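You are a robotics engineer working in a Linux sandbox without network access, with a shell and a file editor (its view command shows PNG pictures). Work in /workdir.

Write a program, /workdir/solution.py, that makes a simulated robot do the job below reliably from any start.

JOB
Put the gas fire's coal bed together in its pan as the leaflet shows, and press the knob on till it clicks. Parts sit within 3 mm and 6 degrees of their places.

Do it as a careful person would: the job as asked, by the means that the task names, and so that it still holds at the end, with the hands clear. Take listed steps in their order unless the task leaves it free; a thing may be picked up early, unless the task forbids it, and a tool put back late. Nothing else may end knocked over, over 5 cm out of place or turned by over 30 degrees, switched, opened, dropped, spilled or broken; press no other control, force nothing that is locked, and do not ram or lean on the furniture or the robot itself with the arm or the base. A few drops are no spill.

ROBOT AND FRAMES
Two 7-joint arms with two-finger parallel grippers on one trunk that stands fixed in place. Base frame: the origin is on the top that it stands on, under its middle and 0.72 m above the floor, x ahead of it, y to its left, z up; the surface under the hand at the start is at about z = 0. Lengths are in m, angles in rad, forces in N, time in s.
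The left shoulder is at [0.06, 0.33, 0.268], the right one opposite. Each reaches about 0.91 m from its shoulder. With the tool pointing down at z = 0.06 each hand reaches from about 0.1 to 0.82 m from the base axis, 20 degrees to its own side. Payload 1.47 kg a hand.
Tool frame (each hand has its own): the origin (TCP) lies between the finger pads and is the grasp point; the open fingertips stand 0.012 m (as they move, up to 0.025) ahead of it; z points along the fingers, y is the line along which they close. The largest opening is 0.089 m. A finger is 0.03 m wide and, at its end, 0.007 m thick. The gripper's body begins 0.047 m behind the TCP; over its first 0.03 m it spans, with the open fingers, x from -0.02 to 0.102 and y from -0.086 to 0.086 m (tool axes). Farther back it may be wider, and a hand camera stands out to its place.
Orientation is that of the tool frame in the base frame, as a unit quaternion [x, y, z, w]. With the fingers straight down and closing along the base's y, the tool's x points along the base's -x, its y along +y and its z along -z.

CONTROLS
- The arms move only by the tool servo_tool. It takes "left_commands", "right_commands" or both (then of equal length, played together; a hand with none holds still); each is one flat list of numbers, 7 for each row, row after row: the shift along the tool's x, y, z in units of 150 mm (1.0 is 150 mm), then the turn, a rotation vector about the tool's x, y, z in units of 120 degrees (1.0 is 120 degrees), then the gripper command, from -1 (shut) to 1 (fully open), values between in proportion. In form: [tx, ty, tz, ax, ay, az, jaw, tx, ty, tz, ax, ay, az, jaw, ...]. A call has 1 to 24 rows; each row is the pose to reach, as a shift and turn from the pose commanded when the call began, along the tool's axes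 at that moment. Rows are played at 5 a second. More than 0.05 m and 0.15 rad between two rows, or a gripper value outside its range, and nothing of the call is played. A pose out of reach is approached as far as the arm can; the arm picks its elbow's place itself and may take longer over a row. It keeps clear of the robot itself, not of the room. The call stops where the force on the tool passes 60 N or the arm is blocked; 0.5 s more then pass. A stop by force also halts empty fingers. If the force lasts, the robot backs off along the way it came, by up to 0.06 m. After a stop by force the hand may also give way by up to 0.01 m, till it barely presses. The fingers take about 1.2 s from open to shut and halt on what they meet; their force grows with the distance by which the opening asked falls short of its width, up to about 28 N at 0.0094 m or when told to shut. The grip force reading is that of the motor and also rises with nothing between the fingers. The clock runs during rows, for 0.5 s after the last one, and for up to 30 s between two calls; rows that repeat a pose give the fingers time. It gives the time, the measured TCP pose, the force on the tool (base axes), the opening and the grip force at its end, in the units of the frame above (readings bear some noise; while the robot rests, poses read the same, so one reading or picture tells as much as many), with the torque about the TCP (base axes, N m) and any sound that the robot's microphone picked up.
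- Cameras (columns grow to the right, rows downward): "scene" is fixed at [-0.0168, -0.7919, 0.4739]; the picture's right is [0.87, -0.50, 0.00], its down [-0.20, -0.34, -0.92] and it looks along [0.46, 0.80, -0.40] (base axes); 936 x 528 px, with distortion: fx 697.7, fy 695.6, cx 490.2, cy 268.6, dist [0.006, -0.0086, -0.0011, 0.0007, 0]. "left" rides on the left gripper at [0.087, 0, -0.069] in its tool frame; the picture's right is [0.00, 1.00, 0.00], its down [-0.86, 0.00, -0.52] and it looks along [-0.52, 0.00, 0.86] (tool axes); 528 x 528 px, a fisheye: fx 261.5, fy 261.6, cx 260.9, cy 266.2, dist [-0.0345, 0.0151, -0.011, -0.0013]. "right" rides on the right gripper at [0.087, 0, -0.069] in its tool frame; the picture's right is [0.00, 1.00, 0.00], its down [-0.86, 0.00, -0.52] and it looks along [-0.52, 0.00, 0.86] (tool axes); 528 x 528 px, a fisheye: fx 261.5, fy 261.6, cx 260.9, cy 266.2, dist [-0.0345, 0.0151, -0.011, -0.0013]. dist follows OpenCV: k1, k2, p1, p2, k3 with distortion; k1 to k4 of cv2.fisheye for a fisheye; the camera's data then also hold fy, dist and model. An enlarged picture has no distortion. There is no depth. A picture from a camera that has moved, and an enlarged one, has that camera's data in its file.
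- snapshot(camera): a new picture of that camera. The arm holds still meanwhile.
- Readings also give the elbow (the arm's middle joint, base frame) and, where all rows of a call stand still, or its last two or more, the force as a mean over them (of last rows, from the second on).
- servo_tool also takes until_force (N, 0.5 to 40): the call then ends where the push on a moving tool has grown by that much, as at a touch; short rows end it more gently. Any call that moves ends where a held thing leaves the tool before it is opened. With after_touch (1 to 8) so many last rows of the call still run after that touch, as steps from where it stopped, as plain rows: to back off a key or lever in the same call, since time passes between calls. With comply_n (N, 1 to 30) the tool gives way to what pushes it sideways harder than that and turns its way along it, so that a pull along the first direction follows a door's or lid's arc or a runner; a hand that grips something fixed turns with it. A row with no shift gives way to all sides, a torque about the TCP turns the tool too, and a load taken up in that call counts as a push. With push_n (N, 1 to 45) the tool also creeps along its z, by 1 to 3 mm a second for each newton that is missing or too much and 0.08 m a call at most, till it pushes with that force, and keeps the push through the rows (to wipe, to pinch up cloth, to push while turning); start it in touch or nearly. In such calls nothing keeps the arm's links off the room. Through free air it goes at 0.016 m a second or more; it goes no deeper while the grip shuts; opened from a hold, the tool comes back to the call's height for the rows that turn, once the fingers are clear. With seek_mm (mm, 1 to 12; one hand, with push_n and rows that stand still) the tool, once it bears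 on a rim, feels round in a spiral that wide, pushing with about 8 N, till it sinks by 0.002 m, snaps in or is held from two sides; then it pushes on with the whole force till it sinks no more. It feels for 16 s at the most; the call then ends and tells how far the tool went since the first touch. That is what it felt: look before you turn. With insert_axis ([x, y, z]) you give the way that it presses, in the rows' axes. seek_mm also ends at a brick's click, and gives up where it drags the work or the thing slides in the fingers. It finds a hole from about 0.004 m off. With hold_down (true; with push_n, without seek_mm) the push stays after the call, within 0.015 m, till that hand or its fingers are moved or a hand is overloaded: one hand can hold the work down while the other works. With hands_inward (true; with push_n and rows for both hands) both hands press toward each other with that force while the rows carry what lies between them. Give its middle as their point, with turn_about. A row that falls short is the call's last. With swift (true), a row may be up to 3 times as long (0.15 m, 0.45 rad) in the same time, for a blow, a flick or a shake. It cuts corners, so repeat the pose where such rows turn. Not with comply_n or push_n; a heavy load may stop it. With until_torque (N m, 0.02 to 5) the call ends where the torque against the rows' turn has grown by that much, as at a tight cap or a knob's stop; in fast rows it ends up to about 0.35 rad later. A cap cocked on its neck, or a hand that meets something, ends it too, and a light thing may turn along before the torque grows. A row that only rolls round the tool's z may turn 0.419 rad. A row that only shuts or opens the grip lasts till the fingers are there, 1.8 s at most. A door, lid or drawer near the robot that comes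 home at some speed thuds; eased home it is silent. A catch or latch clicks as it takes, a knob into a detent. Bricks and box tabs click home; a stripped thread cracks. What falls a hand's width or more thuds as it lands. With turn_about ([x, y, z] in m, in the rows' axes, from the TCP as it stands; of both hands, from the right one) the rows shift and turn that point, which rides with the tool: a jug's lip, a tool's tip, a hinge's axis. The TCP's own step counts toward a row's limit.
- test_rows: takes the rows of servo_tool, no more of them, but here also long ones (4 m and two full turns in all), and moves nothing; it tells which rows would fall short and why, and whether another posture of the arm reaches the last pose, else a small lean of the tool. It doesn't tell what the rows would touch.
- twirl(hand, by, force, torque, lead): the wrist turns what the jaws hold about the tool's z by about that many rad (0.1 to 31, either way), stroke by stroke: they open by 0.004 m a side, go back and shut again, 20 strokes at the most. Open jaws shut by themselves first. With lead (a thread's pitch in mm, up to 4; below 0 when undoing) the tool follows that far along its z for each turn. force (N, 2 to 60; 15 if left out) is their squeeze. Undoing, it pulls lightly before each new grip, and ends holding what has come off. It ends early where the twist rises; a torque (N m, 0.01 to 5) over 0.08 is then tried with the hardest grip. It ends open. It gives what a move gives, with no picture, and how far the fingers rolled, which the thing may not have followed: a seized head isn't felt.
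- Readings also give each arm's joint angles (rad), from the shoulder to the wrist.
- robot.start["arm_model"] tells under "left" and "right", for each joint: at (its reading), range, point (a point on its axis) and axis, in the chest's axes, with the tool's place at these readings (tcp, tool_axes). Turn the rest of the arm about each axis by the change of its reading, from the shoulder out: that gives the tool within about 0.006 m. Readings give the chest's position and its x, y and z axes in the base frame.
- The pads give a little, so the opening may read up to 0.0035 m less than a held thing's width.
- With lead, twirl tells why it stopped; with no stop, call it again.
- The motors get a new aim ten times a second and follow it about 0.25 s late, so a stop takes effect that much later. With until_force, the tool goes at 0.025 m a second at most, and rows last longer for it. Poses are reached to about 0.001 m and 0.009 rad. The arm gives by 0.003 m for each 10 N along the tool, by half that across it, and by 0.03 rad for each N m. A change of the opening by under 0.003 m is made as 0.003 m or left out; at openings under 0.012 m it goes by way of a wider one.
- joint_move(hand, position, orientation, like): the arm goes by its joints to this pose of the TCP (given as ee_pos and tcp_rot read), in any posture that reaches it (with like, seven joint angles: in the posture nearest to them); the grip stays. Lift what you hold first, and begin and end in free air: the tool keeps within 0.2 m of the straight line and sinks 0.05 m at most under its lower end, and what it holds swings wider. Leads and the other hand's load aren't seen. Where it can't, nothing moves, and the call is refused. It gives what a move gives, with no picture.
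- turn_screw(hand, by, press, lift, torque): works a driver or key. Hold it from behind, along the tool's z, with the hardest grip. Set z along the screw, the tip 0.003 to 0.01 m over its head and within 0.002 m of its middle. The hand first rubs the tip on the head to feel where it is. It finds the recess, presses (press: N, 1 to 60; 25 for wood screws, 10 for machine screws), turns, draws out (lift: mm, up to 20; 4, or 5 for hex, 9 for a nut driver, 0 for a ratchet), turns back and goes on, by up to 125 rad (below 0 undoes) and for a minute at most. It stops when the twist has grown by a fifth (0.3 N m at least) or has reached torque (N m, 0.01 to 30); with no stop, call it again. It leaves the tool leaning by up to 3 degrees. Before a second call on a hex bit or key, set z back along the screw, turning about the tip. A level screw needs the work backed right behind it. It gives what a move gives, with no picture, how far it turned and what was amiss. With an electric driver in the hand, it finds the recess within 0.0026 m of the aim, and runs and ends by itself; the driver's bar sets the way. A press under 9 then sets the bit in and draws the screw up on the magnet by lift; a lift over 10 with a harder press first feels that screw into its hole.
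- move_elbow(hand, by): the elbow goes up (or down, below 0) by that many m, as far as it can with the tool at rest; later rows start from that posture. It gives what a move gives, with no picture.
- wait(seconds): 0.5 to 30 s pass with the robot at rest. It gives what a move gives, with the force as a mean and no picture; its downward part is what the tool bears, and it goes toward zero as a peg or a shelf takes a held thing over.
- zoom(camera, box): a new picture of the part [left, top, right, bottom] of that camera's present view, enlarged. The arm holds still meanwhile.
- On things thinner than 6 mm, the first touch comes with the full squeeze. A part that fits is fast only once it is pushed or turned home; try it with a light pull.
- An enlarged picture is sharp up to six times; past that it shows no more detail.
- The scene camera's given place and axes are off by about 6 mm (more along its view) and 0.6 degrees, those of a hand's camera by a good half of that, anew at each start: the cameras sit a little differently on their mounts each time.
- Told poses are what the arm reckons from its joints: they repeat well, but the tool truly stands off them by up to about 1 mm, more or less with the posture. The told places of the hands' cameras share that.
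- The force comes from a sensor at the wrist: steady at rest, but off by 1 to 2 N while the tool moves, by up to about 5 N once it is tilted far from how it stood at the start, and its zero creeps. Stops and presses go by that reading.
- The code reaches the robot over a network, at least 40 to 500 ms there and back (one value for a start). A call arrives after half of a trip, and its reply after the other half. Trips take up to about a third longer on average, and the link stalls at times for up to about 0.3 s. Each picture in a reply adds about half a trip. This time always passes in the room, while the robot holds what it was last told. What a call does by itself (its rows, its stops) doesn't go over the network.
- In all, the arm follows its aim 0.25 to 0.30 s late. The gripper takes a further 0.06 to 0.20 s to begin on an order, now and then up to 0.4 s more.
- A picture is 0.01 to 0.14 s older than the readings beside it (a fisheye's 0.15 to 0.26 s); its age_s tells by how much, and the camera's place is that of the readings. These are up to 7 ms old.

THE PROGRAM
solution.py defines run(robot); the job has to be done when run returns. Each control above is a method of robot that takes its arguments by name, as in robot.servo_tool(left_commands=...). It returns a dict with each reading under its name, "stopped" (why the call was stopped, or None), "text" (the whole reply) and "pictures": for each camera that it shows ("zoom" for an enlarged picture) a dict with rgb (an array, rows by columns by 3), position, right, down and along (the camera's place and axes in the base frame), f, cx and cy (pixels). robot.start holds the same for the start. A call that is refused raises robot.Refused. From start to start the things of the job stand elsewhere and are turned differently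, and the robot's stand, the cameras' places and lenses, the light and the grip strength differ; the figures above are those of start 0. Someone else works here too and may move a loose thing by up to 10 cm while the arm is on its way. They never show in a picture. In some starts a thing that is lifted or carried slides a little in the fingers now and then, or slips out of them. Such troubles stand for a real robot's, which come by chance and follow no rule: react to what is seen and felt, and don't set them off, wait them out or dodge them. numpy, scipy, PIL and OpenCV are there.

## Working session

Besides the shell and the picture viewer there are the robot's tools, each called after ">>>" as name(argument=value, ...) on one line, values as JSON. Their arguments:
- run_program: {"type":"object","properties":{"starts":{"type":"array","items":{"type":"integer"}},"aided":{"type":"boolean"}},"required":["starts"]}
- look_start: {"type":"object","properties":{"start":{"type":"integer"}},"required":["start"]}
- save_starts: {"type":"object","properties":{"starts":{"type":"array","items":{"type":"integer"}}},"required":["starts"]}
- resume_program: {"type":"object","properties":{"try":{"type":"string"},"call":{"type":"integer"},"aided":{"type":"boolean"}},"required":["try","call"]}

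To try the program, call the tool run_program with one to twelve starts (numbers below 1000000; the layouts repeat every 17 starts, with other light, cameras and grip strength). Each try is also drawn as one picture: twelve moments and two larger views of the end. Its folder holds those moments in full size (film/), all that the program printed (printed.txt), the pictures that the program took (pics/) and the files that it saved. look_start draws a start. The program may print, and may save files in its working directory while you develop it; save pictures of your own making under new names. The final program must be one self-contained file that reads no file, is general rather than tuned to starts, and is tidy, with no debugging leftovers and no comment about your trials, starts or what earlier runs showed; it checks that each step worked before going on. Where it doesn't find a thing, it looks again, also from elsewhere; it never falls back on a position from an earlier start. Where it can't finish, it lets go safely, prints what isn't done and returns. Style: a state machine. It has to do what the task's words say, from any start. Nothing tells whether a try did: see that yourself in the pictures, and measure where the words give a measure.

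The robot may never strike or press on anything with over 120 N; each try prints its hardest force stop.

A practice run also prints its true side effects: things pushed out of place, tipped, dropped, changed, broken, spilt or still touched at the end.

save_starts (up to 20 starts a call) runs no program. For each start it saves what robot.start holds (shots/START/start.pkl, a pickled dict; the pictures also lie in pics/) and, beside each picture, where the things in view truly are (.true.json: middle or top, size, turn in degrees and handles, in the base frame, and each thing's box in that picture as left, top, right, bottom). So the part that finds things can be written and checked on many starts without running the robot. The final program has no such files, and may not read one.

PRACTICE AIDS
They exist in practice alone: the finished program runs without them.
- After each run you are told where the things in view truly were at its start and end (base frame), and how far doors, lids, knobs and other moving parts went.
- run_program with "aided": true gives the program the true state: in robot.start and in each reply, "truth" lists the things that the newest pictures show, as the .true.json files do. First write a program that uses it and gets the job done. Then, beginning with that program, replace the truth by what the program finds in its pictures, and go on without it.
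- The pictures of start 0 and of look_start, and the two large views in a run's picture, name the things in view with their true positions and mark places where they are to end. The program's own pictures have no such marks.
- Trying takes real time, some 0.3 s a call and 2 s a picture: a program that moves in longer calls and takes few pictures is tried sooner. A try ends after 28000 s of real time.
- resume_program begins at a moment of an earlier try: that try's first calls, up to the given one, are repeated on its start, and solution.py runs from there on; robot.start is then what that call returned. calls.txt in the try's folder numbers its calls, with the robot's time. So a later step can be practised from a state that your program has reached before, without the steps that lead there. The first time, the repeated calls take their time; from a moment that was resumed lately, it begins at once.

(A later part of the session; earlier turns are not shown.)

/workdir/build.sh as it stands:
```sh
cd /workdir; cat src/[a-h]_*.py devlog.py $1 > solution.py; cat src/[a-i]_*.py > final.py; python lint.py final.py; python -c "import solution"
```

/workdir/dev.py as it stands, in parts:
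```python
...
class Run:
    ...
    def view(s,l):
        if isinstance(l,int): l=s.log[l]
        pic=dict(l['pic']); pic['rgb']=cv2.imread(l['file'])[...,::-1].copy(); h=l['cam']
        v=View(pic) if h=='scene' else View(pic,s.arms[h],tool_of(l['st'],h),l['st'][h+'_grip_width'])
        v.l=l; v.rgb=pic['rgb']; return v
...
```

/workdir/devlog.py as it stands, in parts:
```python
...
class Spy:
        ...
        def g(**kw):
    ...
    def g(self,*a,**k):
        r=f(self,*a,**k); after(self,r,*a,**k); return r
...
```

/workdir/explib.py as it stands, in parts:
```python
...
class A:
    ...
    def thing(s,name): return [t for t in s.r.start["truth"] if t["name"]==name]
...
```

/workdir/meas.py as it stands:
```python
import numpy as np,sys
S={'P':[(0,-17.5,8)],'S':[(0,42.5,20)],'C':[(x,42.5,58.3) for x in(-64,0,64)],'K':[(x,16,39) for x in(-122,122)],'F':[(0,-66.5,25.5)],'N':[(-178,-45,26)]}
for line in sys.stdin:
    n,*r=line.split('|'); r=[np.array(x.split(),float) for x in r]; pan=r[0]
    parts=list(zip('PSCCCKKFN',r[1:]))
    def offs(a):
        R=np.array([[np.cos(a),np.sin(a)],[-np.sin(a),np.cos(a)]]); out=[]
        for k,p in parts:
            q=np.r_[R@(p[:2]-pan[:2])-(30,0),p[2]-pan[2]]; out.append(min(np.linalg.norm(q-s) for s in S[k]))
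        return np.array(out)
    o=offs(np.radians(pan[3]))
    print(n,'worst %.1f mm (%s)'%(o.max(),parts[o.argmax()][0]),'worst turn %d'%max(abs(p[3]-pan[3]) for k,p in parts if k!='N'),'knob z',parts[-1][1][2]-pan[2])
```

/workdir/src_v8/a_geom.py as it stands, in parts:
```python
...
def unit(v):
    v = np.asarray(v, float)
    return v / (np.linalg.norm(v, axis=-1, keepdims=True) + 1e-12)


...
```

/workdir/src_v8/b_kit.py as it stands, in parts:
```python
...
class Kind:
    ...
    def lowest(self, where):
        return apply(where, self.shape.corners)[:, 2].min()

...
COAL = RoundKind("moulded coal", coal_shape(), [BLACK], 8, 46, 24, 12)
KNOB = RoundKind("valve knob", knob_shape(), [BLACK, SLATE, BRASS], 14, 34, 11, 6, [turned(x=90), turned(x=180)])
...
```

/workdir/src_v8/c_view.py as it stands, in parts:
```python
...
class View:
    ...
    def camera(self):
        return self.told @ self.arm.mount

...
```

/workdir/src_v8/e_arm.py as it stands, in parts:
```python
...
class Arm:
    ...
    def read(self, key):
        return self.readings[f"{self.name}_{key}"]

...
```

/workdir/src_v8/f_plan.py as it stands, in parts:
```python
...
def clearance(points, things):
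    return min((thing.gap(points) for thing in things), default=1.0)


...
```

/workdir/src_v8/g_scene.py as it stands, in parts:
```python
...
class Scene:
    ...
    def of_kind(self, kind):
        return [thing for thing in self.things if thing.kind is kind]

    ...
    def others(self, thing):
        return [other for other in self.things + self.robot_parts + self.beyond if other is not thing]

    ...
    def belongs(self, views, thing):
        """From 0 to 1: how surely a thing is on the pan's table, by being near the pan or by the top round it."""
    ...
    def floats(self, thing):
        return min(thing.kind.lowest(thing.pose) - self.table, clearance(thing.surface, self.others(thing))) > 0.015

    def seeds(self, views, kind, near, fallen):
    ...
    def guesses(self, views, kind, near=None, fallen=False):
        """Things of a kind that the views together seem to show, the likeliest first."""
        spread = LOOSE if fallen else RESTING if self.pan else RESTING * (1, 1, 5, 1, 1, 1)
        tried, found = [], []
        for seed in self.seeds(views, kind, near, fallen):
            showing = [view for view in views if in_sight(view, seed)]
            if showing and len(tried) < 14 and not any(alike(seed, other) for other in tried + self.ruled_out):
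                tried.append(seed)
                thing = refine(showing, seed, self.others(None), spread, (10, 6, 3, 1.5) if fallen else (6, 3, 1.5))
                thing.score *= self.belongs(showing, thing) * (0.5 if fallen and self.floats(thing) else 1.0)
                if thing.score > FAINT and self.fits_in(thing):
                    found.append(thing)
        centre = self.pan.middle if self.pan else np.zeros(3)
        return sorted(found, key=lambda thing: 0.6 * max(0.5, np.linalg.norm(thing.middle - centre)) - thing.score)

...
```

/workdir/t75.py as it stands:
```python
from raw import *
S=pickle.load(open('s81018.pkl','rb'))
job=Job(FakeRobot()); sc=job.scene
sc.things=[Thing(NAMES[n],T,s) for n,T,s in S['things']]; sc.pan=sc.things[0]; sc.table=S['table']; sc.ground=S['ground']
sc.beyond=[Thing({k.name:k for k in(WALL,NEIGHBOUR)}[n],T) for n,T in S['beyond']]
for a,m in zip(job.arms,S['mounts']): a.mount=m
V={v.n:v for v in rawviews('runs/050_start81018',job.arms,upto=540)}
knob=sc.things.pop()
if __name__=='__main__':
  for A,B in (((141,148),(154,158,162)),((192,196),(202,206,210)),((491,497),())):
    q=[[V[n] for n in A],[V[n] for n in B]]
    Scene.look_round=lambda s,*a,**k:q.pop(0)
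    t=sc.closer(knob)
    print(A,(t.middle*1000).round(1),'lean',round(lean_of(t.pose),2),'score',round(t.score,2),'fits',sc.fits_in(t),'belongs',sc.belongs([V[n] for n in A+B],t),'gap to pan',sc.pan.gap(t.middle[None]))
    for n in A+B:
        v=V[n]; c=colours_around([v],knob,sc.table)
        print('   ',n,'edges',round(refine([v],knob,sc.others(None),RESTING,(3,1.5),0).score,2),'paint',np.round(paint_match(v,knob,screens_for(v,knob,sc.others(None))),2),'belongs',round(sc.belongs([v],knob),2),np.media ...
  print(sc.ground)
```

```bash
cd /workdir && cat ed.py; grep -n -A8 "^def clearance" src/*.py; grep -n -B1 -A6 "def gap" src/b_kit.py; grep -n "floats" src/*.py devlog.py
python - <<'EOF'
p='src/g_scene.py'; s=open(p).read()
old='''        return min(thing.kind.lowest(thing.pose) - self.table, clearance(thing.surface, self.others(thing))) > 0.015
'''
new=old+'''
    def mirrors_coal(self, views, thing):
        """Whether each view has a known coal right behind a round part, which may then be that coal and no more."""
        steps, coals = np.arange(0.0, 0.12, 0.005)[:, None], self.of_kind(COAL)
        sights = [thing.middle + steps * unit(thing.middle - view.camera[:3, 3]) for view in views]
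        return not thing.kind.turns and all(clearance(sight, coals) <= 0 for sight in sights)
'''
assert s.count(old)==1; s=s.replace(old,new)
old='''                thing.score *= self.belongs(showing, thing) * (0.5 if fallen and self.floats(thing) else 1.0)
'''
new='''                doubtful = fallen and (self.floats(thing) or self.mirrors_coal(showing, thing))
                thing.score *= self.belongs(showing, thing) * (0.5 if doubtful else 1.0)
'''
assert s.count(old)==1; s=s.replace(old,new)
open(p,'w').write(s)
EOF
cat > t77.py <<'EOF'
from t75 import *
for ns in ((215,219,223),(299,303,307),(376,380,384,388,392),(469,473,477,481,485)):
    print(ns,[((g.middle*1000).round().astype(int).tolist(),round(float(g.score),2)) for g in sc.guesses([V[n] for n in ns],KNOB,None,True)])
EOF
python t77.py
```

```text
def edit(name,*pairs):
    import glob
    p=glob.glob('/workdir/src/'+name+'_*.py')[0] if len(name)==1 else '/workdir/'+name
    s=open(p).read()
    for a,b in zip(pairs[::2],pairs[1::2]):
        if s.count(a)!=1: print('!! count',s.count(a),'in',p,':',a[:70]); continue
        s=s.replace(a,b)
    open(p,'w').write(s)
src/f_plan.py:34:def clearance(points, things):
src/f_plan.py-35-    return min((thing.gap(points) for thing in things), default=1.0)
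src/f_plan.py-36-
src/f_plan.py-37-
src/f_plan.py-38-def wrist_touches(T, things):
src/f_plan.py-39-    """Whether the wrist's motors, which may hang to any side of a leaning tool, can meet one of the things."""
src/f_plan.py-40-    lean = math.hypot(*T[:2, 2])
src/f_plan.py-41-    return lean > 0.5 and clearance(apply(T, ring(125 * lean, -mm(WRIST_BACK))), things) < 0.04 * lean
src/f_plan.py-42-
294-
295:    def gap(self, points):
296-        """A lower bound of the distance from these points to the thing; below 0 inside it."""
297-        own = apply(inv(self.pose), points)
298-        far = (np.abs(own - self.kind.middle) - self.kind.half_size).max(axis=1)
299-        own = own[far < 0.04]
300-        if not len(own):
301-            return far.min()
src/g_scene.py:162:    def floats(self, thing):
src/g_scene.py:202:                thing.score *= self.belongs(showing, thing) * (0.5 if fallen and self.floats(thing) else 1.0)
(215, 219, 223) [([169, 288, 0], 0.68), ([169, 287, 1], 0.67), ([296, 436, 46], 0.44), ([535, -12, 52], 0.42), ([525, -11, 67], 0.42), ([506, 55, 71], 0.4), ([300, 441, 65], 0.36), ([538, -12, 46], 0.36), ([516, 57, 55], 0.36), ([507, 55, 66], 0.36), ([526, -11, 63], 0.35)]
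(299, 303, 307) [([537, -14, 50], 0.43), ([526, -14, 65], 0.42), ([506, 52, 70], 0.38), ([529, -126, 46], 0.37), ([540, -14, 44], 0.37), ([528, -14, 61], 0.35), ([518, 56, 53], 0.34), ([505, 52, 68], 0.32), ([525, -14, 69], 0.31)]
(376, 380, 384, 388, 392) [([125, -383, 7], 0.67), ([541, -114, 76], 0.45), ([563, -32, 76], 0.44), ([508, -106, 47], 0.36), ([545, 34, 74], 0.34), ([563, -27, 58], 0.34), ([563, -32, 74], 0.33), ([525, -131, 41], 0.32), ([522, -135, 50], 0.31)]
(469, 473, 477, 481, 485) [([170, 288, 0], 0.78), ([170, 288, -1], 0.67), ([547, 73, 81], 0.44), ([542, -75, 77], 0.38), ([541, -79, 69], 0.37), ([540, -88, 55], 0.36)]
```

```bash
cd /workdir && sh build.sh && cp final.py solution.py && cp final.py final_051.py && cp -r src src_v9 && diff final_049.py solution.py; python -c "import solution" && echo ok
```

```text
1677a1678,1683
>     def mirrors_coal(self, views, thing):
>         """Whether each view has a known coal right behind a round part, which may then be that coal and no more."""
>         steps, coals = np.arange(0.0, 0.12, 0.005)[:, None], self.of_kind(COAL)
>         sights = [thing.middle + steps * unit(thing.middle - view.camera[:3, 3]) for view in views]
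>         return not thing.kind.turns and all(clearance(sight, coals) <= 0 for sight in sights)
> 
1715c1721,1722
<                 thing.score *= self.belongs(showing, thing) * (0.5 if fallen and self.floats(thing) else 1.0)
---
>                 doubtful = fallen and (self.floats(thing) or self.mirrors_coal(showing, thing))
>                 thing.score *= self.belongs(showing, thing) * (0.5 if doubtful else 1.0)
ok
```

>>> run_program(starts=[92001,92002,92003,92004,92005,92006,92007,92008,92009,92010,92011,92012])

```text
start 92001: the program ran to its end; ended at 862 s after 499 calls; force stops 0; side effects: none; picture: runs/051_start92001/film.png
truly, at the start (base frame, m): burner pan middle [0.426, 0.06, 0.028], turned -87.0 degrees; burner plaque middle [0.305, 0.298, 0.012], turned -10.0 degrees; coal support middle [0.278, 0.416, 0.024], turned -21.0 degrees; moulded coal middle [0.523, -0.199, 0.02], turned -96.0 degrees; moulded coal middle [0.469, -0.266, 0.02], turned -24.0 degrees; moulded coal middle [0.566, -0.329, 0.02], turned 48.0 degrees; side cheek middle [0.259, -0.352, 0.057], turned -101.0 degrees; side cheek middle [0.248, -0.411, 0.057], turned -101.0 degrees; brass fret middle [0.387, -0.271, 0.044], turned -95.0 degrees; valve knob middle [0.229, 0.164, 0.01], turned 153.0 degrees; fret stand middle [0.387, -0.271, 0.01], turned -95.0 degrees; gas fire leaflet middle [0.646, 0.042, 0.132], turned -94.0 degrees; cheek rack middle [0.253, -0.381, 0.01], turned -101.0 degrees
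truly, at the end (base frame, m): burner pan middle [0.426, 0.06, 0.028], turned -87.0 degrees; burner plaque middle [0.409, 0.029, 0.036], turned -87.0 degrees; coal support middle [0.469, 0.033, 0.048], turned -87.0 degrees; moulded coal middle [0.466, 0.096, 0.086], turned -88.0 degrees; moulded coal middle [0.468, 0.033, 0.086], turned -86.0 degrees; moulded coal middle [0.472, -0.031, 0.086], turned -88.0 degrees; side cheek middle [0.437, 0.153, 0.067], turned -87.0 degrees; side cheek middle [0.45, -0.09, 0.067], turned -87.0 degrees; brass fret middle [0.361, 0.026, 0.054], turned -87.0 degrees; valve knob middle [0.373, 0.205, 0.054], turned -156.0 degrees; cedar slat middle [0.274, -0.803, 0.076], turned -94.0 degrees; cedar slat middle [0.319, -0.807, 0.076], turned -94.0 degrees; verandah post middle [0.452, 0.658, 0.078], turned -94.0 degrees; cedar slat middle [0.364, -0.81, 0.076], turned -94.0 degrees; fretwork beam middle [0.392, 0.732, 0.029], turned -94.0 degrees; verandah post middle [0.457, 0.727, 0.078], turned -94.0 degrees
The coal bed is laid and the knob has clicked on.

start 92002: the program ran to its end; ended at 867 s after 563 calls; force stops 0; side effects: none; picture: runs/051_start92002/film.png
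truly, at the start (base frame, m): burner pan middle [0.347, 0.107, 0.025], turned -91.0 degrees; burner plaque middle [0.283, 0.363, 0.009], turned 2.0 degrees; coal support middle [0.356, 0.472, 0.021], turned 3.0 degrees; moulded coal middle [0.478, -0.108, 0.017], turned -103.0 degrees; moulded coal middle [0.575, -0.159, 0.017], turned -49.0 degrees; moulded coal middle [0.473, -0.312, 0.017], turned 83.0 degrees; side cheek middle [0.313, -0.384, 0.054], turned -87.0 degrees; side cheek middle [0.316, -0.444, 0.054], turned -87.0 degrees; brass fret middle [0.359, -0.214, 0.041], turned -94.0 degrees; valve knob middle [0.212, 0.231, 0.007], turned -177.0 degrees; fret stand middle [0.359, -0.214, 0.007], turned -94.0 degrees; gas fire leaflet middle [0.608, 0.158, 0.129], turned -94.0 degrees; cheek rack middle [0.315, -0.414, 0.007], turned -87.0 degrees
truly, at the end (base frame, m): burner pan middle [0.347, 0.107, 0.025], turned -91.0 degrees; burner plaque middle [0.329, 0.077, 0.033], turned -91.0 degrees; coal support middle [0.389, 0.076, 0.045], turned -91.0 degrees; moulded coal middle [0.389, 0.077, 0.083], turned -92.0 degrees; moulded coal middle [0.389, 0.14, 0.083], turned -90.0 degrees; moulded coal middle [0.389, 0.012, 0.083], turned -90.0 degrees; side cheek middle [0.364, 0.198, 0.064], turned -91.0 degrees; side cheek middle [0.362, -0.046, 0.064], turned -91.0 degrees; brass fret middle [0.28, 0.077, 0.051], turned -91.0 degrees; valve knob middle [0.303, 0.255, 0.051], turned -158.0 degrees; cedar slat middle [0.256, -0.775, 0.073], turned -93.0 degrees; cedar slat middle [0.301, -0.777, 0.073], turned -93.0 degrees; verandah post middle [0.41, 0.689, 0.075], turned -93.0 degrees; cedar slat middle [0.346, -0.78, 0.073], turned -93.0 degrees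; cedar slat middle [0.391, -0.782, 0.073], turned -93.0 degrees; verandah post middle [0.414, 0.759, 0.075], turned -93.0 degrees
The moulded coal is not seen where it was; looking for it.
The coal bed is laid and the knob has clicked on.

start 92003: the program ran to its end; ended at 899 s after 544 calls; force stops 0; side effects: none; picture: runs/051_start92003/film.png
truly, at the start (base frame, m): burner pan middle [0.38, 0.289, 0.02], turned -97.0 degrees; burner plaque middle [0.28, 0.535, 0.004], turned -4.0 degrees; coal support middle [0.304, 0.664, 0.016], turned 35.0 degrees; moulded coal middle [0.497, 0.059, 0.013], turned -83.0 degrees; moulded coal middle [0.501, -0.008, 0.013], turned 2.0 degrees; moulded coal middle [0.506, -0.098, 0.013], turned 81.0 degrees; side cheek middle [0.209, -0.028, 0.049], turned -120.0 degrees; side cheek middle [0.179, -0.08, 0.049], turned -120.0 degrees; brass fret middle [0.379, -0.07, 0.036], turned -90.0 degrees; valve knob middle [0.217, 0.306, 0.002], turned -140.0 degrees; fret stand middle [0.379, -0.07, 0.002], turned -90.0 degrees; gas fire leaflet middle [0.624, 0.332, 0.124], turned -90.0 degrees; cheek rack middle [0.194, -0.054, 0.002], turned -120.0 degrees
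truly, at the end (base frame, m): burner pan middle [0.38, 0.289, 0.02], turned -97.0 degrees; burner plaque middle [0.359, 0.261, 0.028], turned -97.0 degrees; coal support middle [0.418, 0.254, 0.04], turned -97.0 degrees; moulded coal middle [0.42, 0.255, 0.079], turned -96.0 degrees; moulded coal middle [0.412, 0.191, 0.079], turned -100.0 degrees; moulded coal middle [0.427, 0.318, 0.079], turned -93.0 degrees; side cheek middle [0.407, 0.378, 0.059], turned -97.0 degrees; side cheek middle [0.378, 0.136, 0.059], turned -97.0 degrees; brass fret middle [0.311, 0.267, 0.046], turned -97.0 degrees; valve knob middle [0.352, 0.441, 0.046], turned -26.0 degrees; cedar slat middle [0.323, -0.584, 0.068], turned -90.0 degrees; cedar slat middle [0.368, -0.584, 0.068], turned -90.0 degrees; cedar slat middle [0.413, -0.584, 0.068], turned -90.0 degrees; cedar slat middle [0.458, -0.584, 0.068], turned -90.0 degrees; slat rack middle [0.413, -0.584, 0.005], turned -90.0 degrees; cedar slat middle [0.503, -0.584, 0.068], turned -90.0 degrees
The burner plaque is not seen where it was; looking for it.
The coal bed is laid and the knob has clicked on.

start 92004: the program ran to its end; ended at 940 s after 558 calls; force stops 0; side effects: none; picture: runs/051_start92004/film.png
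truly, at the start (base frame, m): burner pan middle [0.352, 0.175, 0.029], turned -90.0 degrees; burner plaque middle [0.28, 0.391, 0.013], turned 5.0 degrees; coal support middle [0.326, 0.517, 0.025], turned 1.0 degrees; moulded coal middle [0.554, 0.003, 0.021], turned -82.0 degrees; moulded coal middle [0.515, -0.075, 0.021], turned 14.0 degrees; moulded coal middle [0.612, -0.206, 0.021], turned 86.0 degrees; side cheek middle [0.28, -0.318, 0.058], turned -66.0 degrees; side cheek middle [0.304, -0.373, 0.058], turned -66.0 degrees; brass fret middle [0.405, -0.153, 0.044], turned -83.0 degrees; valve knob middle [0.161, 0.267, 0.011], turned -156.0 degrees; gas fire leaflet middle [0.576, 0.269, 0.132], turned -81.0 degrees; fret stand middle [0.405, -0.153, 0.011], turned -83.0 degrees; cheek rack middle [0.292, -0.346, 0.011], turned -66.0 degrees
truly, at the end (base frame, m): burner pan middle [0.352, 0.175, 0.029], turned -90.0 degrees; burner plaque middle [0.334, 0.145, 0.037], turned -91.0 degrees; coal support middle [0.394, 0.145, 0.049], turned -90.0 degrees; moulded coal middle [0.395, 0.082, 0.087], turned -90.0 degrees; moulded coal middle [0.394, 0.146, 0.087], turned -89.0 degrees; moulded coal middle [0.396, 0.209, 0.087], turned -89.0 degrees; side cheek middle [0.369, 0.267, 0.068], turned -90.0 degrees; side cheek middle [0.367, 0.023, 0.068], turned -90.0 degrees; brass fret middle [0.286, 0.145, 0.054], turned -90.0 degrees; valve knob middle [0.308, 0.323, 0.055], turned -26.0 degrees; verandah post middle [0.282, 0.758, 0.079], turned -82.0 degrees; short pine tree middle [0.358, 0.753, 0.075], turned -82.0 degrees; cedar slat middle [0.4, -0.709, 0.076], turned -82.0 degrees; verandah post middle [0.272, 0.827, 0.079], turned -82.0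 degrees; cedar slat middle [0.445, -0.703, 0.076], turned -82.0 degrees; cedar slat middle [0.489, -0.698, 0.076], turned -82.0 degrees
The brass fret seems to have shifted in the fingers.
The brass fret seems to have shifted in the fingers.
The moulded coal seems to have shifted in the fingers.
The coal bed is laid and the knob has clicked on.

start 92005: the program ran to its end; ended at 736 s after 462 calls; force stops 0; side effects: none; picture: runs/051_start92005/film.png
truly, at the start (base frame, m): burner pan middle [0.394, 0.24, 0.021], turned -96.0 degrees; burner plaque middle [0.462, 0.488, 0.005], turned -4.0 degrees; coal support middle [0.416, 0.583, 0.017], turned -17.0 degrees; moulded coal middle [0.486, -0.014, 0.013], turned -101.0 degrees; moulded coal middle [0.464, -0.09, 0.013], turned -9.0 degrees; moulded coal middle [0.474, -0.184, 0.013], turned 65.0 degrees; side cheek middle [0.161, -0.084, 0.05], turned -122.0 degrees; side cheek middle [0.129, -0.135, 0.05], turned -122.0 degrees; brass fret middle [0.387, -0.089, 0.036], turned -100.0 degrees; valve knob middle [0.197, 0.348, 0.003], turned 150.0 degrees; fret stand middle [0.387, -0.089, 0.003], turned -100.0 degrees; gas fire leaflet middle [0.66, 0.131, 0.124], turned -100.0 degrees; cheek rack middle [0.145, -0.11, 0.003], turned -122.0 degrees
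truly, at the end (base frame, m): burner pan middle [0.394, 0.24, 0.021], turned -96.0 degrees; burner plaque middle [0.374, 0.213, 0.029], turned -96.0 degrees; coal support middle [0.433, 0.206, 0.041], turned -96.0 degrees; moulded coal middle [0.433, 0.207, 0.079], turned -95.0 degrees; moulded coal middle [0.439, 0.269, 0.079], turned -97.0 degrees; moulded coal middle [0.428, 0.142, 0.079], turned -94.0 degrees; side cheek middle [0.419, 0.33, 0.06], turned -96.0 degrees; side cheek middle [0.395, 0.087, 0.06], turned -96.0 degrees; brass fret middle [0.325, 0.217, 0.046], turned -96.0 degrees; valve knob middle [0.364, 0.392, 0.047], turned 143.0 degrees; cedar slat middle [0.237, -0.618, 0.069], turned -99.0 degrees; cedar slat middle [0.281, -0.625, 0.069], turned -99.0 degrees; cedar slat middle [0.326, -0.632, 0.069], turned -99.0 degrees; cedar slat middle [0.37, -0.639, 0.069], turned -99.0 degrees; cedar slat middle [0.415, -0.646, 0.069], turned -99.0 degrees; slat rack middle [0.326, -0.632, 0.006], turned -99.0 degrees
The coal bed is laid and the knob has clicked on.

start 92006: the program ran to its end; ended at 829 s after 495 calls; force stops 0; side effects: none; picture: runs/051_start92006/film.png
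truly, at the start (base frame, m): burner pan middle [0.371, 0.121, 0.021], turned -81.0 degrees; burner plaque middle [0.297, 0.357, 0.005], turned 21.0 degrees; coal support middle [0.243, 0.451, 0.017], turned 13.0 degrees; moulded coal middle [0.552, -0.107, 0.013], turned -82.0 degrees; moulded coal middle [0.513, -0.193, 0.013], turned -4.0 degrees; moulded coal middle [0.57, -0.259, 0.013], turned 26.0 degrees; side cheek middle [0.251, -0.376, 0.05], turned -62.0 degrees; side cheek middle [0.279, -0.429, 0.05], turned -62.0 degrees; brass fret middle [0.43, -0.232, 0.036], turned -79.0 degrees; valve knob middle [0.198, 0.258, 0.003], turned -148.0 degrees; fret stand middle [0.43, -0.232, 0.003], turned -79.0 degrees; gas fire leaflet middle [0.591, 0.162, 0.124], turned -89.0 degrees; cheek rack middle [0.265, -0.403, 0.003], turned -62.0 degrees
truly, at the end (base frame, m): burner pan middle [0.371, 0.121, 0.021], turned -81.0 degrees; burner plaque middle [0.358, 0.089, 0.029], turned -81.0 degrees; coal support middle [0.417, 0.098, 0.041], turned -81.0 degrees; moulded coal middle [0.408, 0.163, 0.079], turned -81.0 degrees; moulded coal middle [0.417, 0.099, 0.079], turned -80.0 degrees; moulded coal middle [0.427, 0.036, 0.079], turned -86.0 degrees; side cheek middle [0.372, 0.214, 0.06], turned -81.0 degrees; side cheek middle [0.41, -0.026, 0.06], turned -81.0 degrees; brass fret middle [0.31, 0.082, 0.046], turned -81.0 degrees; valve knob middle [0.304, 0.261, 0.047], turned -96.0 degrees; short pine tree middle [0.397, 0.706, 0.067], turned -83.0 degrees; cheek rack middle [0.265, -0.403, 0.003], turned -62.0 degrees; cedar slat middle [0.433, -0.756, 0.069], turned -83.0 degrees; post rack middle [0.321, 0.782, 0.005], turned -83.0 degrees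; cedar slat middle [0.478, -0.75, 0.069], turned -83.0 degrees; cedar slat middle [0.522, -0.745, 0.069], turned -83.0 degrees
The brass fret seems to have shifted in the fingers.
The brass fret seems to have shifted in the fingers.
The coal bed is laid and the knob has clicked on.

start 92007: the program ran to its end; ended at 983 s after 582 calls; force stops 0; side effects: none; picture: runs/051_start92007/film.png
truly, at the start (base frame, m): burner pan middle [0.336, 0.118, 0.024], turned -97.0 degrees; burner plaque middle [0.326, 0.341, 0.008], turned -7.0 degrees; coal support middle [0.216, 0.455, 0.02], turned 6.0 degrees; moulded coal middle [0.481, -0.138, 0.016], turned -84.0 degrees; moulded coal middle [0.501, -0.218, 0.016], turned -1.0 degrees; moulded coal middle [0.517, -0.32, 0.016], turned 34.0 degrees; side cheek middle [0.204, -0.36, 0.053], turned -113.0 degrees; side cheek middle [0.18, -0.415, 0.053], turned -113.0 degrees; brass fret middle [0.343, -0.238, 0.04], turned -100.0 degrees; valve knob middle [0.214, 0.267, 0.006], turned -169.0 degrees; gas fire leaflet middle [0.598, 0.126, 0.128], turned -89.0 degrees; fret stand middle [0.343, -0.238, 0.006], turned -100.0 degrees; cheek rack middle [0.192, -0.388, 0.006], turned -113.0 degrees
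truly, at the end (base frame, m): burner pan middle [0.336, 0.118, 0.024], turned -97.0 degrees; burner plaque middle [0.314, 0.09, 0.032], turned -97.0 degrees; coal support middle [0.373, 0.084, 0.044], turned -97.0 degrees; moulded coal middle [0.373, 0.083, 0.082], turned -98.0 degrees; moulded coal middle [0.381, 0.147, 0.082], turned -95.0 degrees; moulded coal middle [0.365, 0.021, 0.082], turned -99.0 degrees; side cheek middle [0.363, 0.207, 0.063], turned -97.0 degrees; side cheek middle [0.332, -0.034, 0.063], turned -97.0 degrees; brass fret middle [0.266, 0.096, 0.05], turned -97.0 degrees; valve knob middle [0.31, 0.271, 0.05], turned 165.0 degrees; cedar slat middle [0.217, -0.756, 0.072], turned -96.0 degrees; cedar slat middle [0.262, -0.76, 0.072], turned -96.0 degrees; cedar slat middle [0.306, -0.765, 0.072], turned -96.0 degrees; cedar slat middle [0.351, -0.769, 0.072], turned -96.0 degrees; cedar slat middle [0.396, -0.774, 0.072], turned -96.0 degrees; slat rack middle [0.306, -0.765, 0.009], turned -96.0 degrees
The coal support is not seen where it was; looking for it.
The coal bed is laid and the knob has clicked on.

start 92008: the program ran to its end; ended at 796 s after 478 calls; force stops 0; side effects: none; picture: runs/051_start92008/film.png
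truly, at the start (base frame, m): burner pan middle [0.441, 0.219, 0.025], turned -98.0 degrees; burner plaque middle [0.335, 0.487, 0.009], turned -11.0 degrees; coal support middle [0.449, 0.573, 0.021], turned -23.0 degrees; moulded coal middle [0.46, -0.018, 0.017], turned -100.0 degrees; moulded coal middle [0.455, -0.082, 0.017], turned -8.0 degrees; moulded coal middle [0.596, -0.106, 0.017], turned 44.0 degrees; side cheek middle [0.172, -0.07, 0.054], turned -84.0 degrees; side cheek middle [0.178, -0.13, 0.054], turned -84.0 degrees; brass fret middle [0.371, -0.113, 0.041], turned -98.0 degrees; valve knob middle [0.264, 0.323, 0.007], turned 137.0 degrees; gas fire leaflet middle [0.661, 0.227, 0.129], turned -97.0 degrees; fret stand middle [0.371, -0.113, 0.007], turned -98.0 degrees; cheek rack middle [0.175, -0.1, 0.007], turned -84.0 degrees
truly, at the end (base frame, m): burner pan middle [0.439, 0.219, 0.025], turned -98.0 degrees; burner plaque middle [0.417, 0.192, 0.033], turned -98.0 degrees; coal support middle [0.476, 0.184, 0.045], turned -98.0 degrees; moulded coal middle [0.485, 0.248, 0.083], turned -98.0 degrees; moulded coal middle [0.476, 0.184, 0.083], turned -99.0 degrees; moulded coal middle [0.467, 0.121, 0.083], turned -98.0 degrees; side cheek middle [0.467, 0.308, 0.064], turned -98.0 degrees; side cheek middle [0.434, 0.067, 0.064], turned -98.0 degrees; brass fret middle [0.37, 0.198, 0.051], turned -98.0 degrees; valve knob middle [0.415, 0.372, 0.051], turned 98.0 degrees; cedar slat middle [0.225, -0.643, 0.073], turned -99.0 degrees; cedar slat middle [0.269, -0.65, 0.073], turned -99.0 degrees; cedar slat middle [0.313, -0.657, 0.073], turned -99.0 degrees; cedar slat middle [0.358, -0.663, 0.073], turned -99.0 degrees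; cedar slat middle [0.402, -0.67, 0.073], turned -99.0 degrees; slat rack middle [0.313, -0.657, 0.01], turned -99.0 degrees
The brass fret seems to have shifted in the fingers.
The brass fret seems to have shifted in the fingers.
The brass fret seems to have shifted in the fingers.
The brass fret seems to have shifted in the fingers.
The coal bed is laid and the knob has clicked on.

start 92009: the program ran to its end; ended at 840 s after 473 calls; force stops 0; side effects: none; picture: runs/051_start92009/film.png
truly, at the start (base frame, m): burner pan middle [0.426, -0.137, 0.02], turned -89.0 degrees; burner plaque middle [0.312, 0.112, 0.004], turned -9.0 degrees; coal support middle [0.253, 0.221, 0.016], turned -22.0 degrees; moulded coal middle [0.536, -0.374, 0.012], turned -83.0 degrees; moulded coal middle [0.465, -0.432, 0.012], turned -6.0 degrees; moulded coal middle [0.484, -0.534, 0.012], turned 27.0 degrees; side cheek middle [0.226, -0.52, 0.049], turned -86.0 degrees; side cheek middle [0.231, -0.58, 0.049], turned -86.0 degrees; brass fret middle [0.366, -0.482, 0.035], turned -96.0 degrees; valve knob middle [0.219, 0.0, 0.002], turned -167.0 degrees; gas fire leaflet middle [0.647, -0.104, 0.123], turned -94.0 degrees; cheek rack middle [0.228, -0.55, 0.002], turned -86.0 degrees; cedar slat middle [0.27, -0.994, 0.067], turned -94.0 degrees; cedar slat middle [0.315, -0.997, 0.067], turned -94.0 degrees; cedar slat middle [0.36, -1.0, 0.067], turned -94.0 degrees; fret stand middle [0.366, -0.482, 0.002], turned -96.0 degrees
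truly, at the end (base frame, m): burner pan middle [0.426, -0.137, 0.02], turned -89.0 degrees; burner plaque middle [0.409, -0.168, 0.028], turned -89.0 degrees; coal support middle [0.468, -0.166, 0.04], turned -89.0 degrees; moulded coal middle [0.467, -0.166, 0.078], turned -89.0 degrees; moulded coal middle [0.468, -0.101, 0.078], turned -90.0 degrees; moulded coal middle [0.47, -0.229, 0.078], turned -89.0 degrees; side cheek middle [0.441, -0.046, 0.059], turned -89.0 degrees; side cheek middle [0.445, -0.289, 0.059], turned -89.0 degrees; brass fret middle [0.361, -0.169, 0.045], turned -89.0 degrees; valve knob middle [0.379, 0.01, 0.046], turned 169.0 degrees; cheek rack middle [0.228, -0.55, 0.002], turned -86.0 degrees; fretwork beam middle [0.382, 0.542, 0.021], turned -94.0 degrees; verandah post middle [0.447, 0.538, 0.07], turned -94.0 degrees; verandah post middle [0.443, 0.468, 0.07], turned -94.0 degrees; fret stand middle [0.366, -0.482, 0.002], turned -96.0 degrees; post rack middle [0.457, 0.537, 0.004], turned -94.0 degrees
The coal bed is laid and the knob has clicked on.

start 92010: the program ran to its end; ended at 678 s after 457 calls; force stops 0; side effects: none; picture: runs/051_start92010/film.png
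truly, at the start (base frame, m): burner pan middle [0.37, 0.088, 0.022], turned -96.0 degrees; burner plaque middle [0.344, 0.308, 0.006], turned -3.0 degrees; coal support middle [0.242, 0.411, 0.018], turned 18.0 degrees; moulded coal middle [0.535, -0.18, 0.015], turned -111.0 degrees; moulded coal middle [0.456, -0.177, 0.015], turned -13.0 degrees; moulded coal middle [0.463, -0.274, 0.015], turned 23.0 degrees; side cheek middle [0.235, -0.418, 0.051], turned -118.0 degrees; side cheek middle [0.206, -0.471, 0.051], turned -118.0 degrees; brass fret middle [0.373, -0.275, 0.038], turned -90.0 degrees; valve knob middle [0.133, 0.161, 0.004], turned 169.0 degrees; fret stand middle [0.373, -0.275, 0.004], turned -90.0 degrees; gas fire leaflet middle [0.64, 0.08, 0.126], turned -92.0 degrees; cheek rack middle [0.221, -0.444, 0.004], turned -118.0 degrees
truly, at the end (base frame, m): burner pan middle [0.37, 0.088, 0.022], turned -96.0 degrees; burner plaque middle [0.35, 0.06, 0.03], turned -96.0 degrees; coal support middle [0.409, 0.054, 0.042], turned -96.0 degrees; moulded coal middle [0.416, 0.117, 0.081], turned -99.0 degrees; moulded coal middle [0.408, 0.055, 0.081], turned -95.0 degrees; moulded coal middle [0.402, -0.008, 0.081], turned -97.0 degrees; side cheek middle [0.396, 0.178, 0.061], turned -96.0 degrees; side cheek middle [0.371, -0.065, 0.061], turned -96.0 degrees; brass fret middle [0.301, 0.065, 0.048], turned -96.0 degrees; valve knob middle [0.341, 0.24, 0.048], turned 123.0 degrees; verandah post middle [0.418, 0.66, 0.072], turned -92.0 degrees; cedar slat middle [0.294, -0.806, 0.07], turned -92.0 degrees; cheek rack middle [0.22, -0.444, 0.004], turned -118.0 degrees; verandah post middle [0.421, 0.73, 0.072], turned -92.0 degrees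; fretwork beam middle [0.356, 0.732, 0.023], turned -92.0 degrees; cedar slat middle [0.339, -0.808, 0.07], turned -92.0 degrees
The coal bed is laid and the knob has clicked on.

start 92011: the program ran to its end; ended at 1194 s after 605 calls; force stops 0; side effects: none; picture: runs/051_start92011/film.png
truly, at the start (base frame, m): burner pan middle [0.355, 0.042, 0.029], turned -96.0 degrees; burner plaque middle [0.344, 0.278, 0.013], turned -6.0 degrees; coal support middle [0.371, 0.398, 0.025], turned -4.0 degrees; moulded coal middle [0.459, -0.227, 0.021], turned -98.0 degrees; moulded coal middle [0.543, -0.255, 0.021], turned -61.0 degrees; moulded coal middle [0.47, -0.412, 0.021], turned 70.0 degrees; side cheek middle [0.188, -0.396, 0.058], turned -101.0 degrees; side cheek middle [0.176, -0.455, 0.058], turned -101.0 degrees; brass fret middle [0.357, -0.278, 0.044], turned -96.0 degrees; valve knob middle [0.169, 0.119, 0.011], turned 143.0 degrees; fret stand middle [0.357, -0.278, 0.011], turned -96.0 degrees; gas fire leaflet middle [0.605, 0.027, 0.132], turned -89.0 degrees; cheek rack middle [0.182, -0.426, 0.011], turned -101.0 degrees
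truly, at the end (base frame, m): burner pan middle [0.355, 0.042, 0.029], turned -96.0 degrees; burner plaque middle [0.334, 0.014, 0.037], turned -96.0 degrees; coal support middle [0.394, 0.008, 0.049], turned -96.0 degrees; moulded coal middle [0.388, -0.056, 0.087], turned -99.0 degrees; moulded coal middle [0.401, 0.073, 0.087], turned -96.0 degrees; moulded coal middle [0.395, 0.008, 0.087], turned -98.0 degrees; side cheek middle [0.38, 0.132, 0.068], turned -96.0 degrees; side cheek middle [0.355, -0.111, 0.068], turned -96.0 degrees; brass fret middle [0.286, 0.019, 0.054], turned -96.0 degrees; valve knob middle [0.326, 0.194, 0.055], turned -162.0 degrees; cedar slat middle [0.217, -0.824, 0.076], turned -97.0 degrees; cedar slat middle [0.262, -0.829, 0.076], turned -97.0 degrees; cheek rack middle [0.182, -0.426, 0.011], turned -101.0 degrees; verandah post middle [0.475, 0.625, 0.079], turned -97.0 degrees; cedar slat middle [0.306, -0.835, 0.076], turned -97.0 degrees; verandah post middle [0.484, 0.695, 0.079], turned -97.0 degrees
The moulded coal is not seen where it was; looking for it.
The coal bed is laid and the knob has clicked on.

start 92012: the program ran to its end; ended at 829 s after 537 calls; force stops 0; side effects: none; picture: runs/051_start92012/film.png
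truly, at the start (base frame, m): burner pan middle [0.367, 0.107, 0.025], turned -79.0 degrees; burner plaque middle [0.328, 0.331, 0.009], turned 5.0 degrees; coal support middle [0.278, 0.42, 0.021], turned 23.0 degrees; moulded coal middle [0.472, -0.107, 0.017], turned -80.0 degrees; moulded coal middle [0.471, -0.18, 0.017], turned -14.0 degrees; moulded coal middle [0.554, -0.308, 0.017], turned 84.0 degrees; side cheek middle [0.237, -0.281, 0.054], turned -102.0 degrees; side cheek middle [0.224, -0.339, 0.054], turned -102.0 degrees; brass fret middle [0.393, -0.221, 0.04], turned -88.0 degrees; valve knob middle [0.096, 0.171, 0.007], turned 161.0 degrees; fret stand middle [0.393, -0.221, 0.007], turned -88.0 degrees; gas fire leaflet middle [0.595, 0.045, 0.128], turned -83.0 degrees; cheek rack middle [0.231, -0.31, 0.007], turned -102.0 degrees
truly, at the end (base frame, m): burner pan middle [0.367, 0.107, 0.025], turned -79.0 degrees; burner plaque middle [0.355, 0.074, 0.033], turned -79.0 degrees; coal support middle [0.414, 0.086, 0.045], turned -79.0 degrees; moulded coal middle [0.427, 0.023, 0.083], turned -78.0 degrees; moulded coal middle [0.414, 0.086, 0.083], turned -81.0 degrees; moulded coal middle [0.402, 0.148, 0.083], turned -82.0 degrees; side cheek middle [0.365, 0.2, 0.064], turned -79.0 degrees; side cheek middle [0.412, -0.039, 0.064], turned -79.0 degrees; brass fret middle [0.308, 0.065, 0.05], turned -79.0 degrees; valve knob middle [0.294, 0.243, 0.051], turned 135.0 degrees; verandah post middle [0.281, 0.684, 0.075], turned -83.0 degrees; cedar slat middle [0.397, -0.783, 0.072], turned -83.0 degrees; post rack middle [0.281, 0.755, 0.009], turned -83.0 degrees; cedar slat middle [0.442, -0.777, 0.072], turned -83.0 degrees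; cedar slat middle [0.486, -0.771, 0.072], turned -83.0 degrees; cheek rack middle [0.23, -0.31, 0.007], turned -102.0 degrees
The brass fret seems to have shifted in the fingers.
The brass fret seems to have shifted in the fingers.
The brass fret seems to have shifted in the fingers.
The coal bed is laid and the knob has clicked on.
```

```bash
cd /workdir && cat > m051.txt <<'EOF'
92001|426 60 28 -87|409 29 36 -87|469 33 48 -87|466 96 86 -88|468 33 86 -86|472 -31 86 -88|437 153 67 -87|450 -90 67 -87|361 26 54 -87|373 205 54 0
92002|347 107 25 -91|329 77 33 -91|389 76 45 -91|389 77 83 -92|389 140 83 -90|389 12 83 -90|364 198 64 -91|362 -46 64 -91|280 77 51 -91|303 255 51 0
92003|380 289 20 -97|359 261 28 -97|418 254 40 -97|420 255 79 -96|412 191 79 -100|427 318 79 -93|407 378 59 -97|378 136 59 -97|311 267 46 -97|352 441 46 0
92004|352 175 29 -90|334 145 37 -91|394 145 49 -90|395 82 87 -90|394 146 87 -89|396 209 87 -89|369 267 68 -90|367 23 68 -90|286 145 54 -90|308 323 55 0
92005|394 240 21 -96|374 213 29 -96|433 206 41 -96|433 207 79 -95|439 269 79 -97|428 142 79 -94|419 330 60 -96|395 87 60 -96|325 217 46 -96|364 392 47 0
92006|371 121 21 -81|358 89 29 -81|417 98 41 -81|408 163 79 -81|417 99 79 -80|427 36 79 -86|372 214 60 -81|410 -26 60 -81|310 82 46 -81|304 261 47 0
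92007|336 118 24 -97|314 90 32 -97|373 84 44 -97|373 83 82 -98|381 147 82 -95|365 21 82 -99|363 207 63 -97|332 -34 63 -97|266 96 50 -97|310 271 50 0
92008|439 219 25 -98|417 192 33 -98|476 184 45 -98|485 248 83 -98|476 184 83 -99|467 121 83 -98|467 308 64 -98|434 67 64 -98|370 198 51 -98|415 372 51 0
92009|426 -137 20 -89|409 -168 28 -89|468 -166 40 -89|467 -166 78 -89|468 -101 78 -90|470 -229 78 -89|441 -46 59 -89|445 -289 59 -89|361 -169 45 -89|379 10 46 0
92010|370 88 22 -96|350 60 30 -96|409 54 42 -96|416 117 81 -99|408 55 81 -95|402 -8 81 -97|396 178 61 -96|371 -65 61 -96|301 65 48 -96|341 240 48 0
92011|355 42 29 -96|334 14 37 -96|394 8 49 -96|388 -56 87 -99|401 73 87 -96|395 8 87 -98|380 132 68 -96|355 -111 68 -96|286 19 54 -96|326 194 55 0
92012|367 107 25 -79|355 74 33 -79|414 86 45 -79|427 23 83 -78|414 86 83 -81|402 148 83 -82|365 200 64 -79|412 -39 64 -79|308 65 50 -79|294 243 51 0
EOF
python meas.py < m051.txt; cmp solution.py runs/051_start92012/solution.py && echo "solution.py is the tested one"; grep -nE "open\(|pickle|imwrite|truth|\.save\(|^import|^from" solution.py; for k in shifted slipped "not seen"; do echo "$k: $(grep -l "$k" runs/051_*/printed.txt | wc -l)"; done
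```

```text
92001 worst 2.2 mm (C) worst turn 1 knob z 26.0
92002 worst 1.8 mm (K) worst turn 1 knob z 26.0
92003 worst 1.9 mm (C) worst turn 4 knob z 26.0
92004 worst 1.5 mm (C) worst turn 1 knob z 26.0
92005 worst 1.6 mm (C) worst turn 2 knob z 26.0
92006 worst 1.8 mm (C) worst turn 5 knob z 26.0
92007 worst 2.3 mm (C) worst turn 2 knob z 26.0
92008 worst 1.5 mm (C) worst turn 1 knob z 26.0
92009 worst 2.1 mm (C) worst turn 1 knob z 26.0
92010 worst 2.1 mm (C) worst turn 3 knob z 26.0
92011 worst 1.7 mm (C) worst turn 3 knob z 26.0
92012 worst 0.9 mm (N) worst turn 3 knob z 26.0
solution.py is the tested one
13:import collections
14:import functools
15:import itertools
16:import math
18:import cv2
19:import numpy as np
20:from scipy.spatial import ConvexHull
21:from scipy.spatial.transform import Rotation
shifted: 4
slipped: 0
not seen: 4
```

View /workdir/runs/051_start92003/film.png

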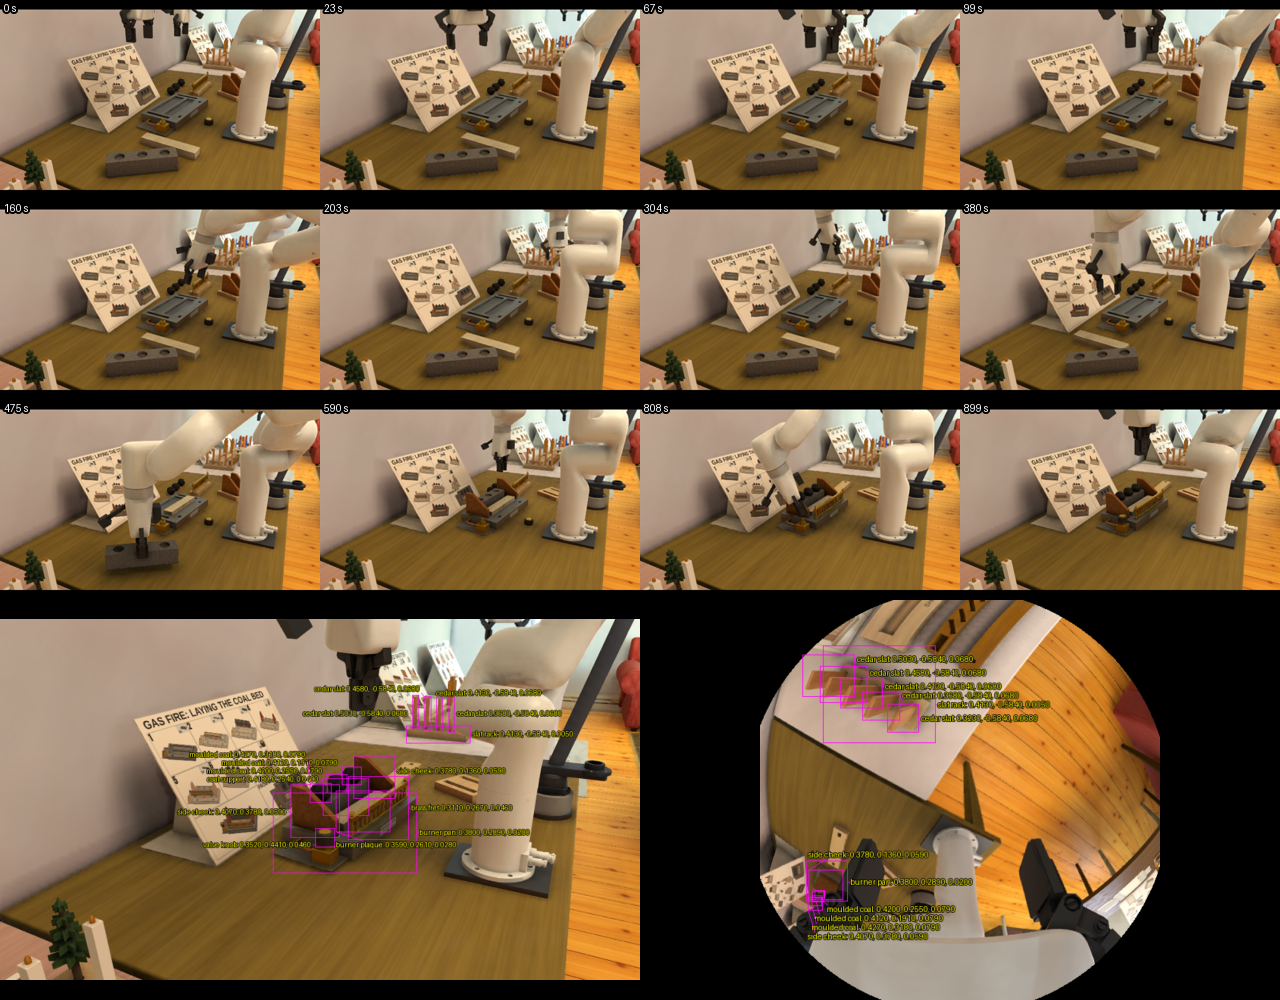

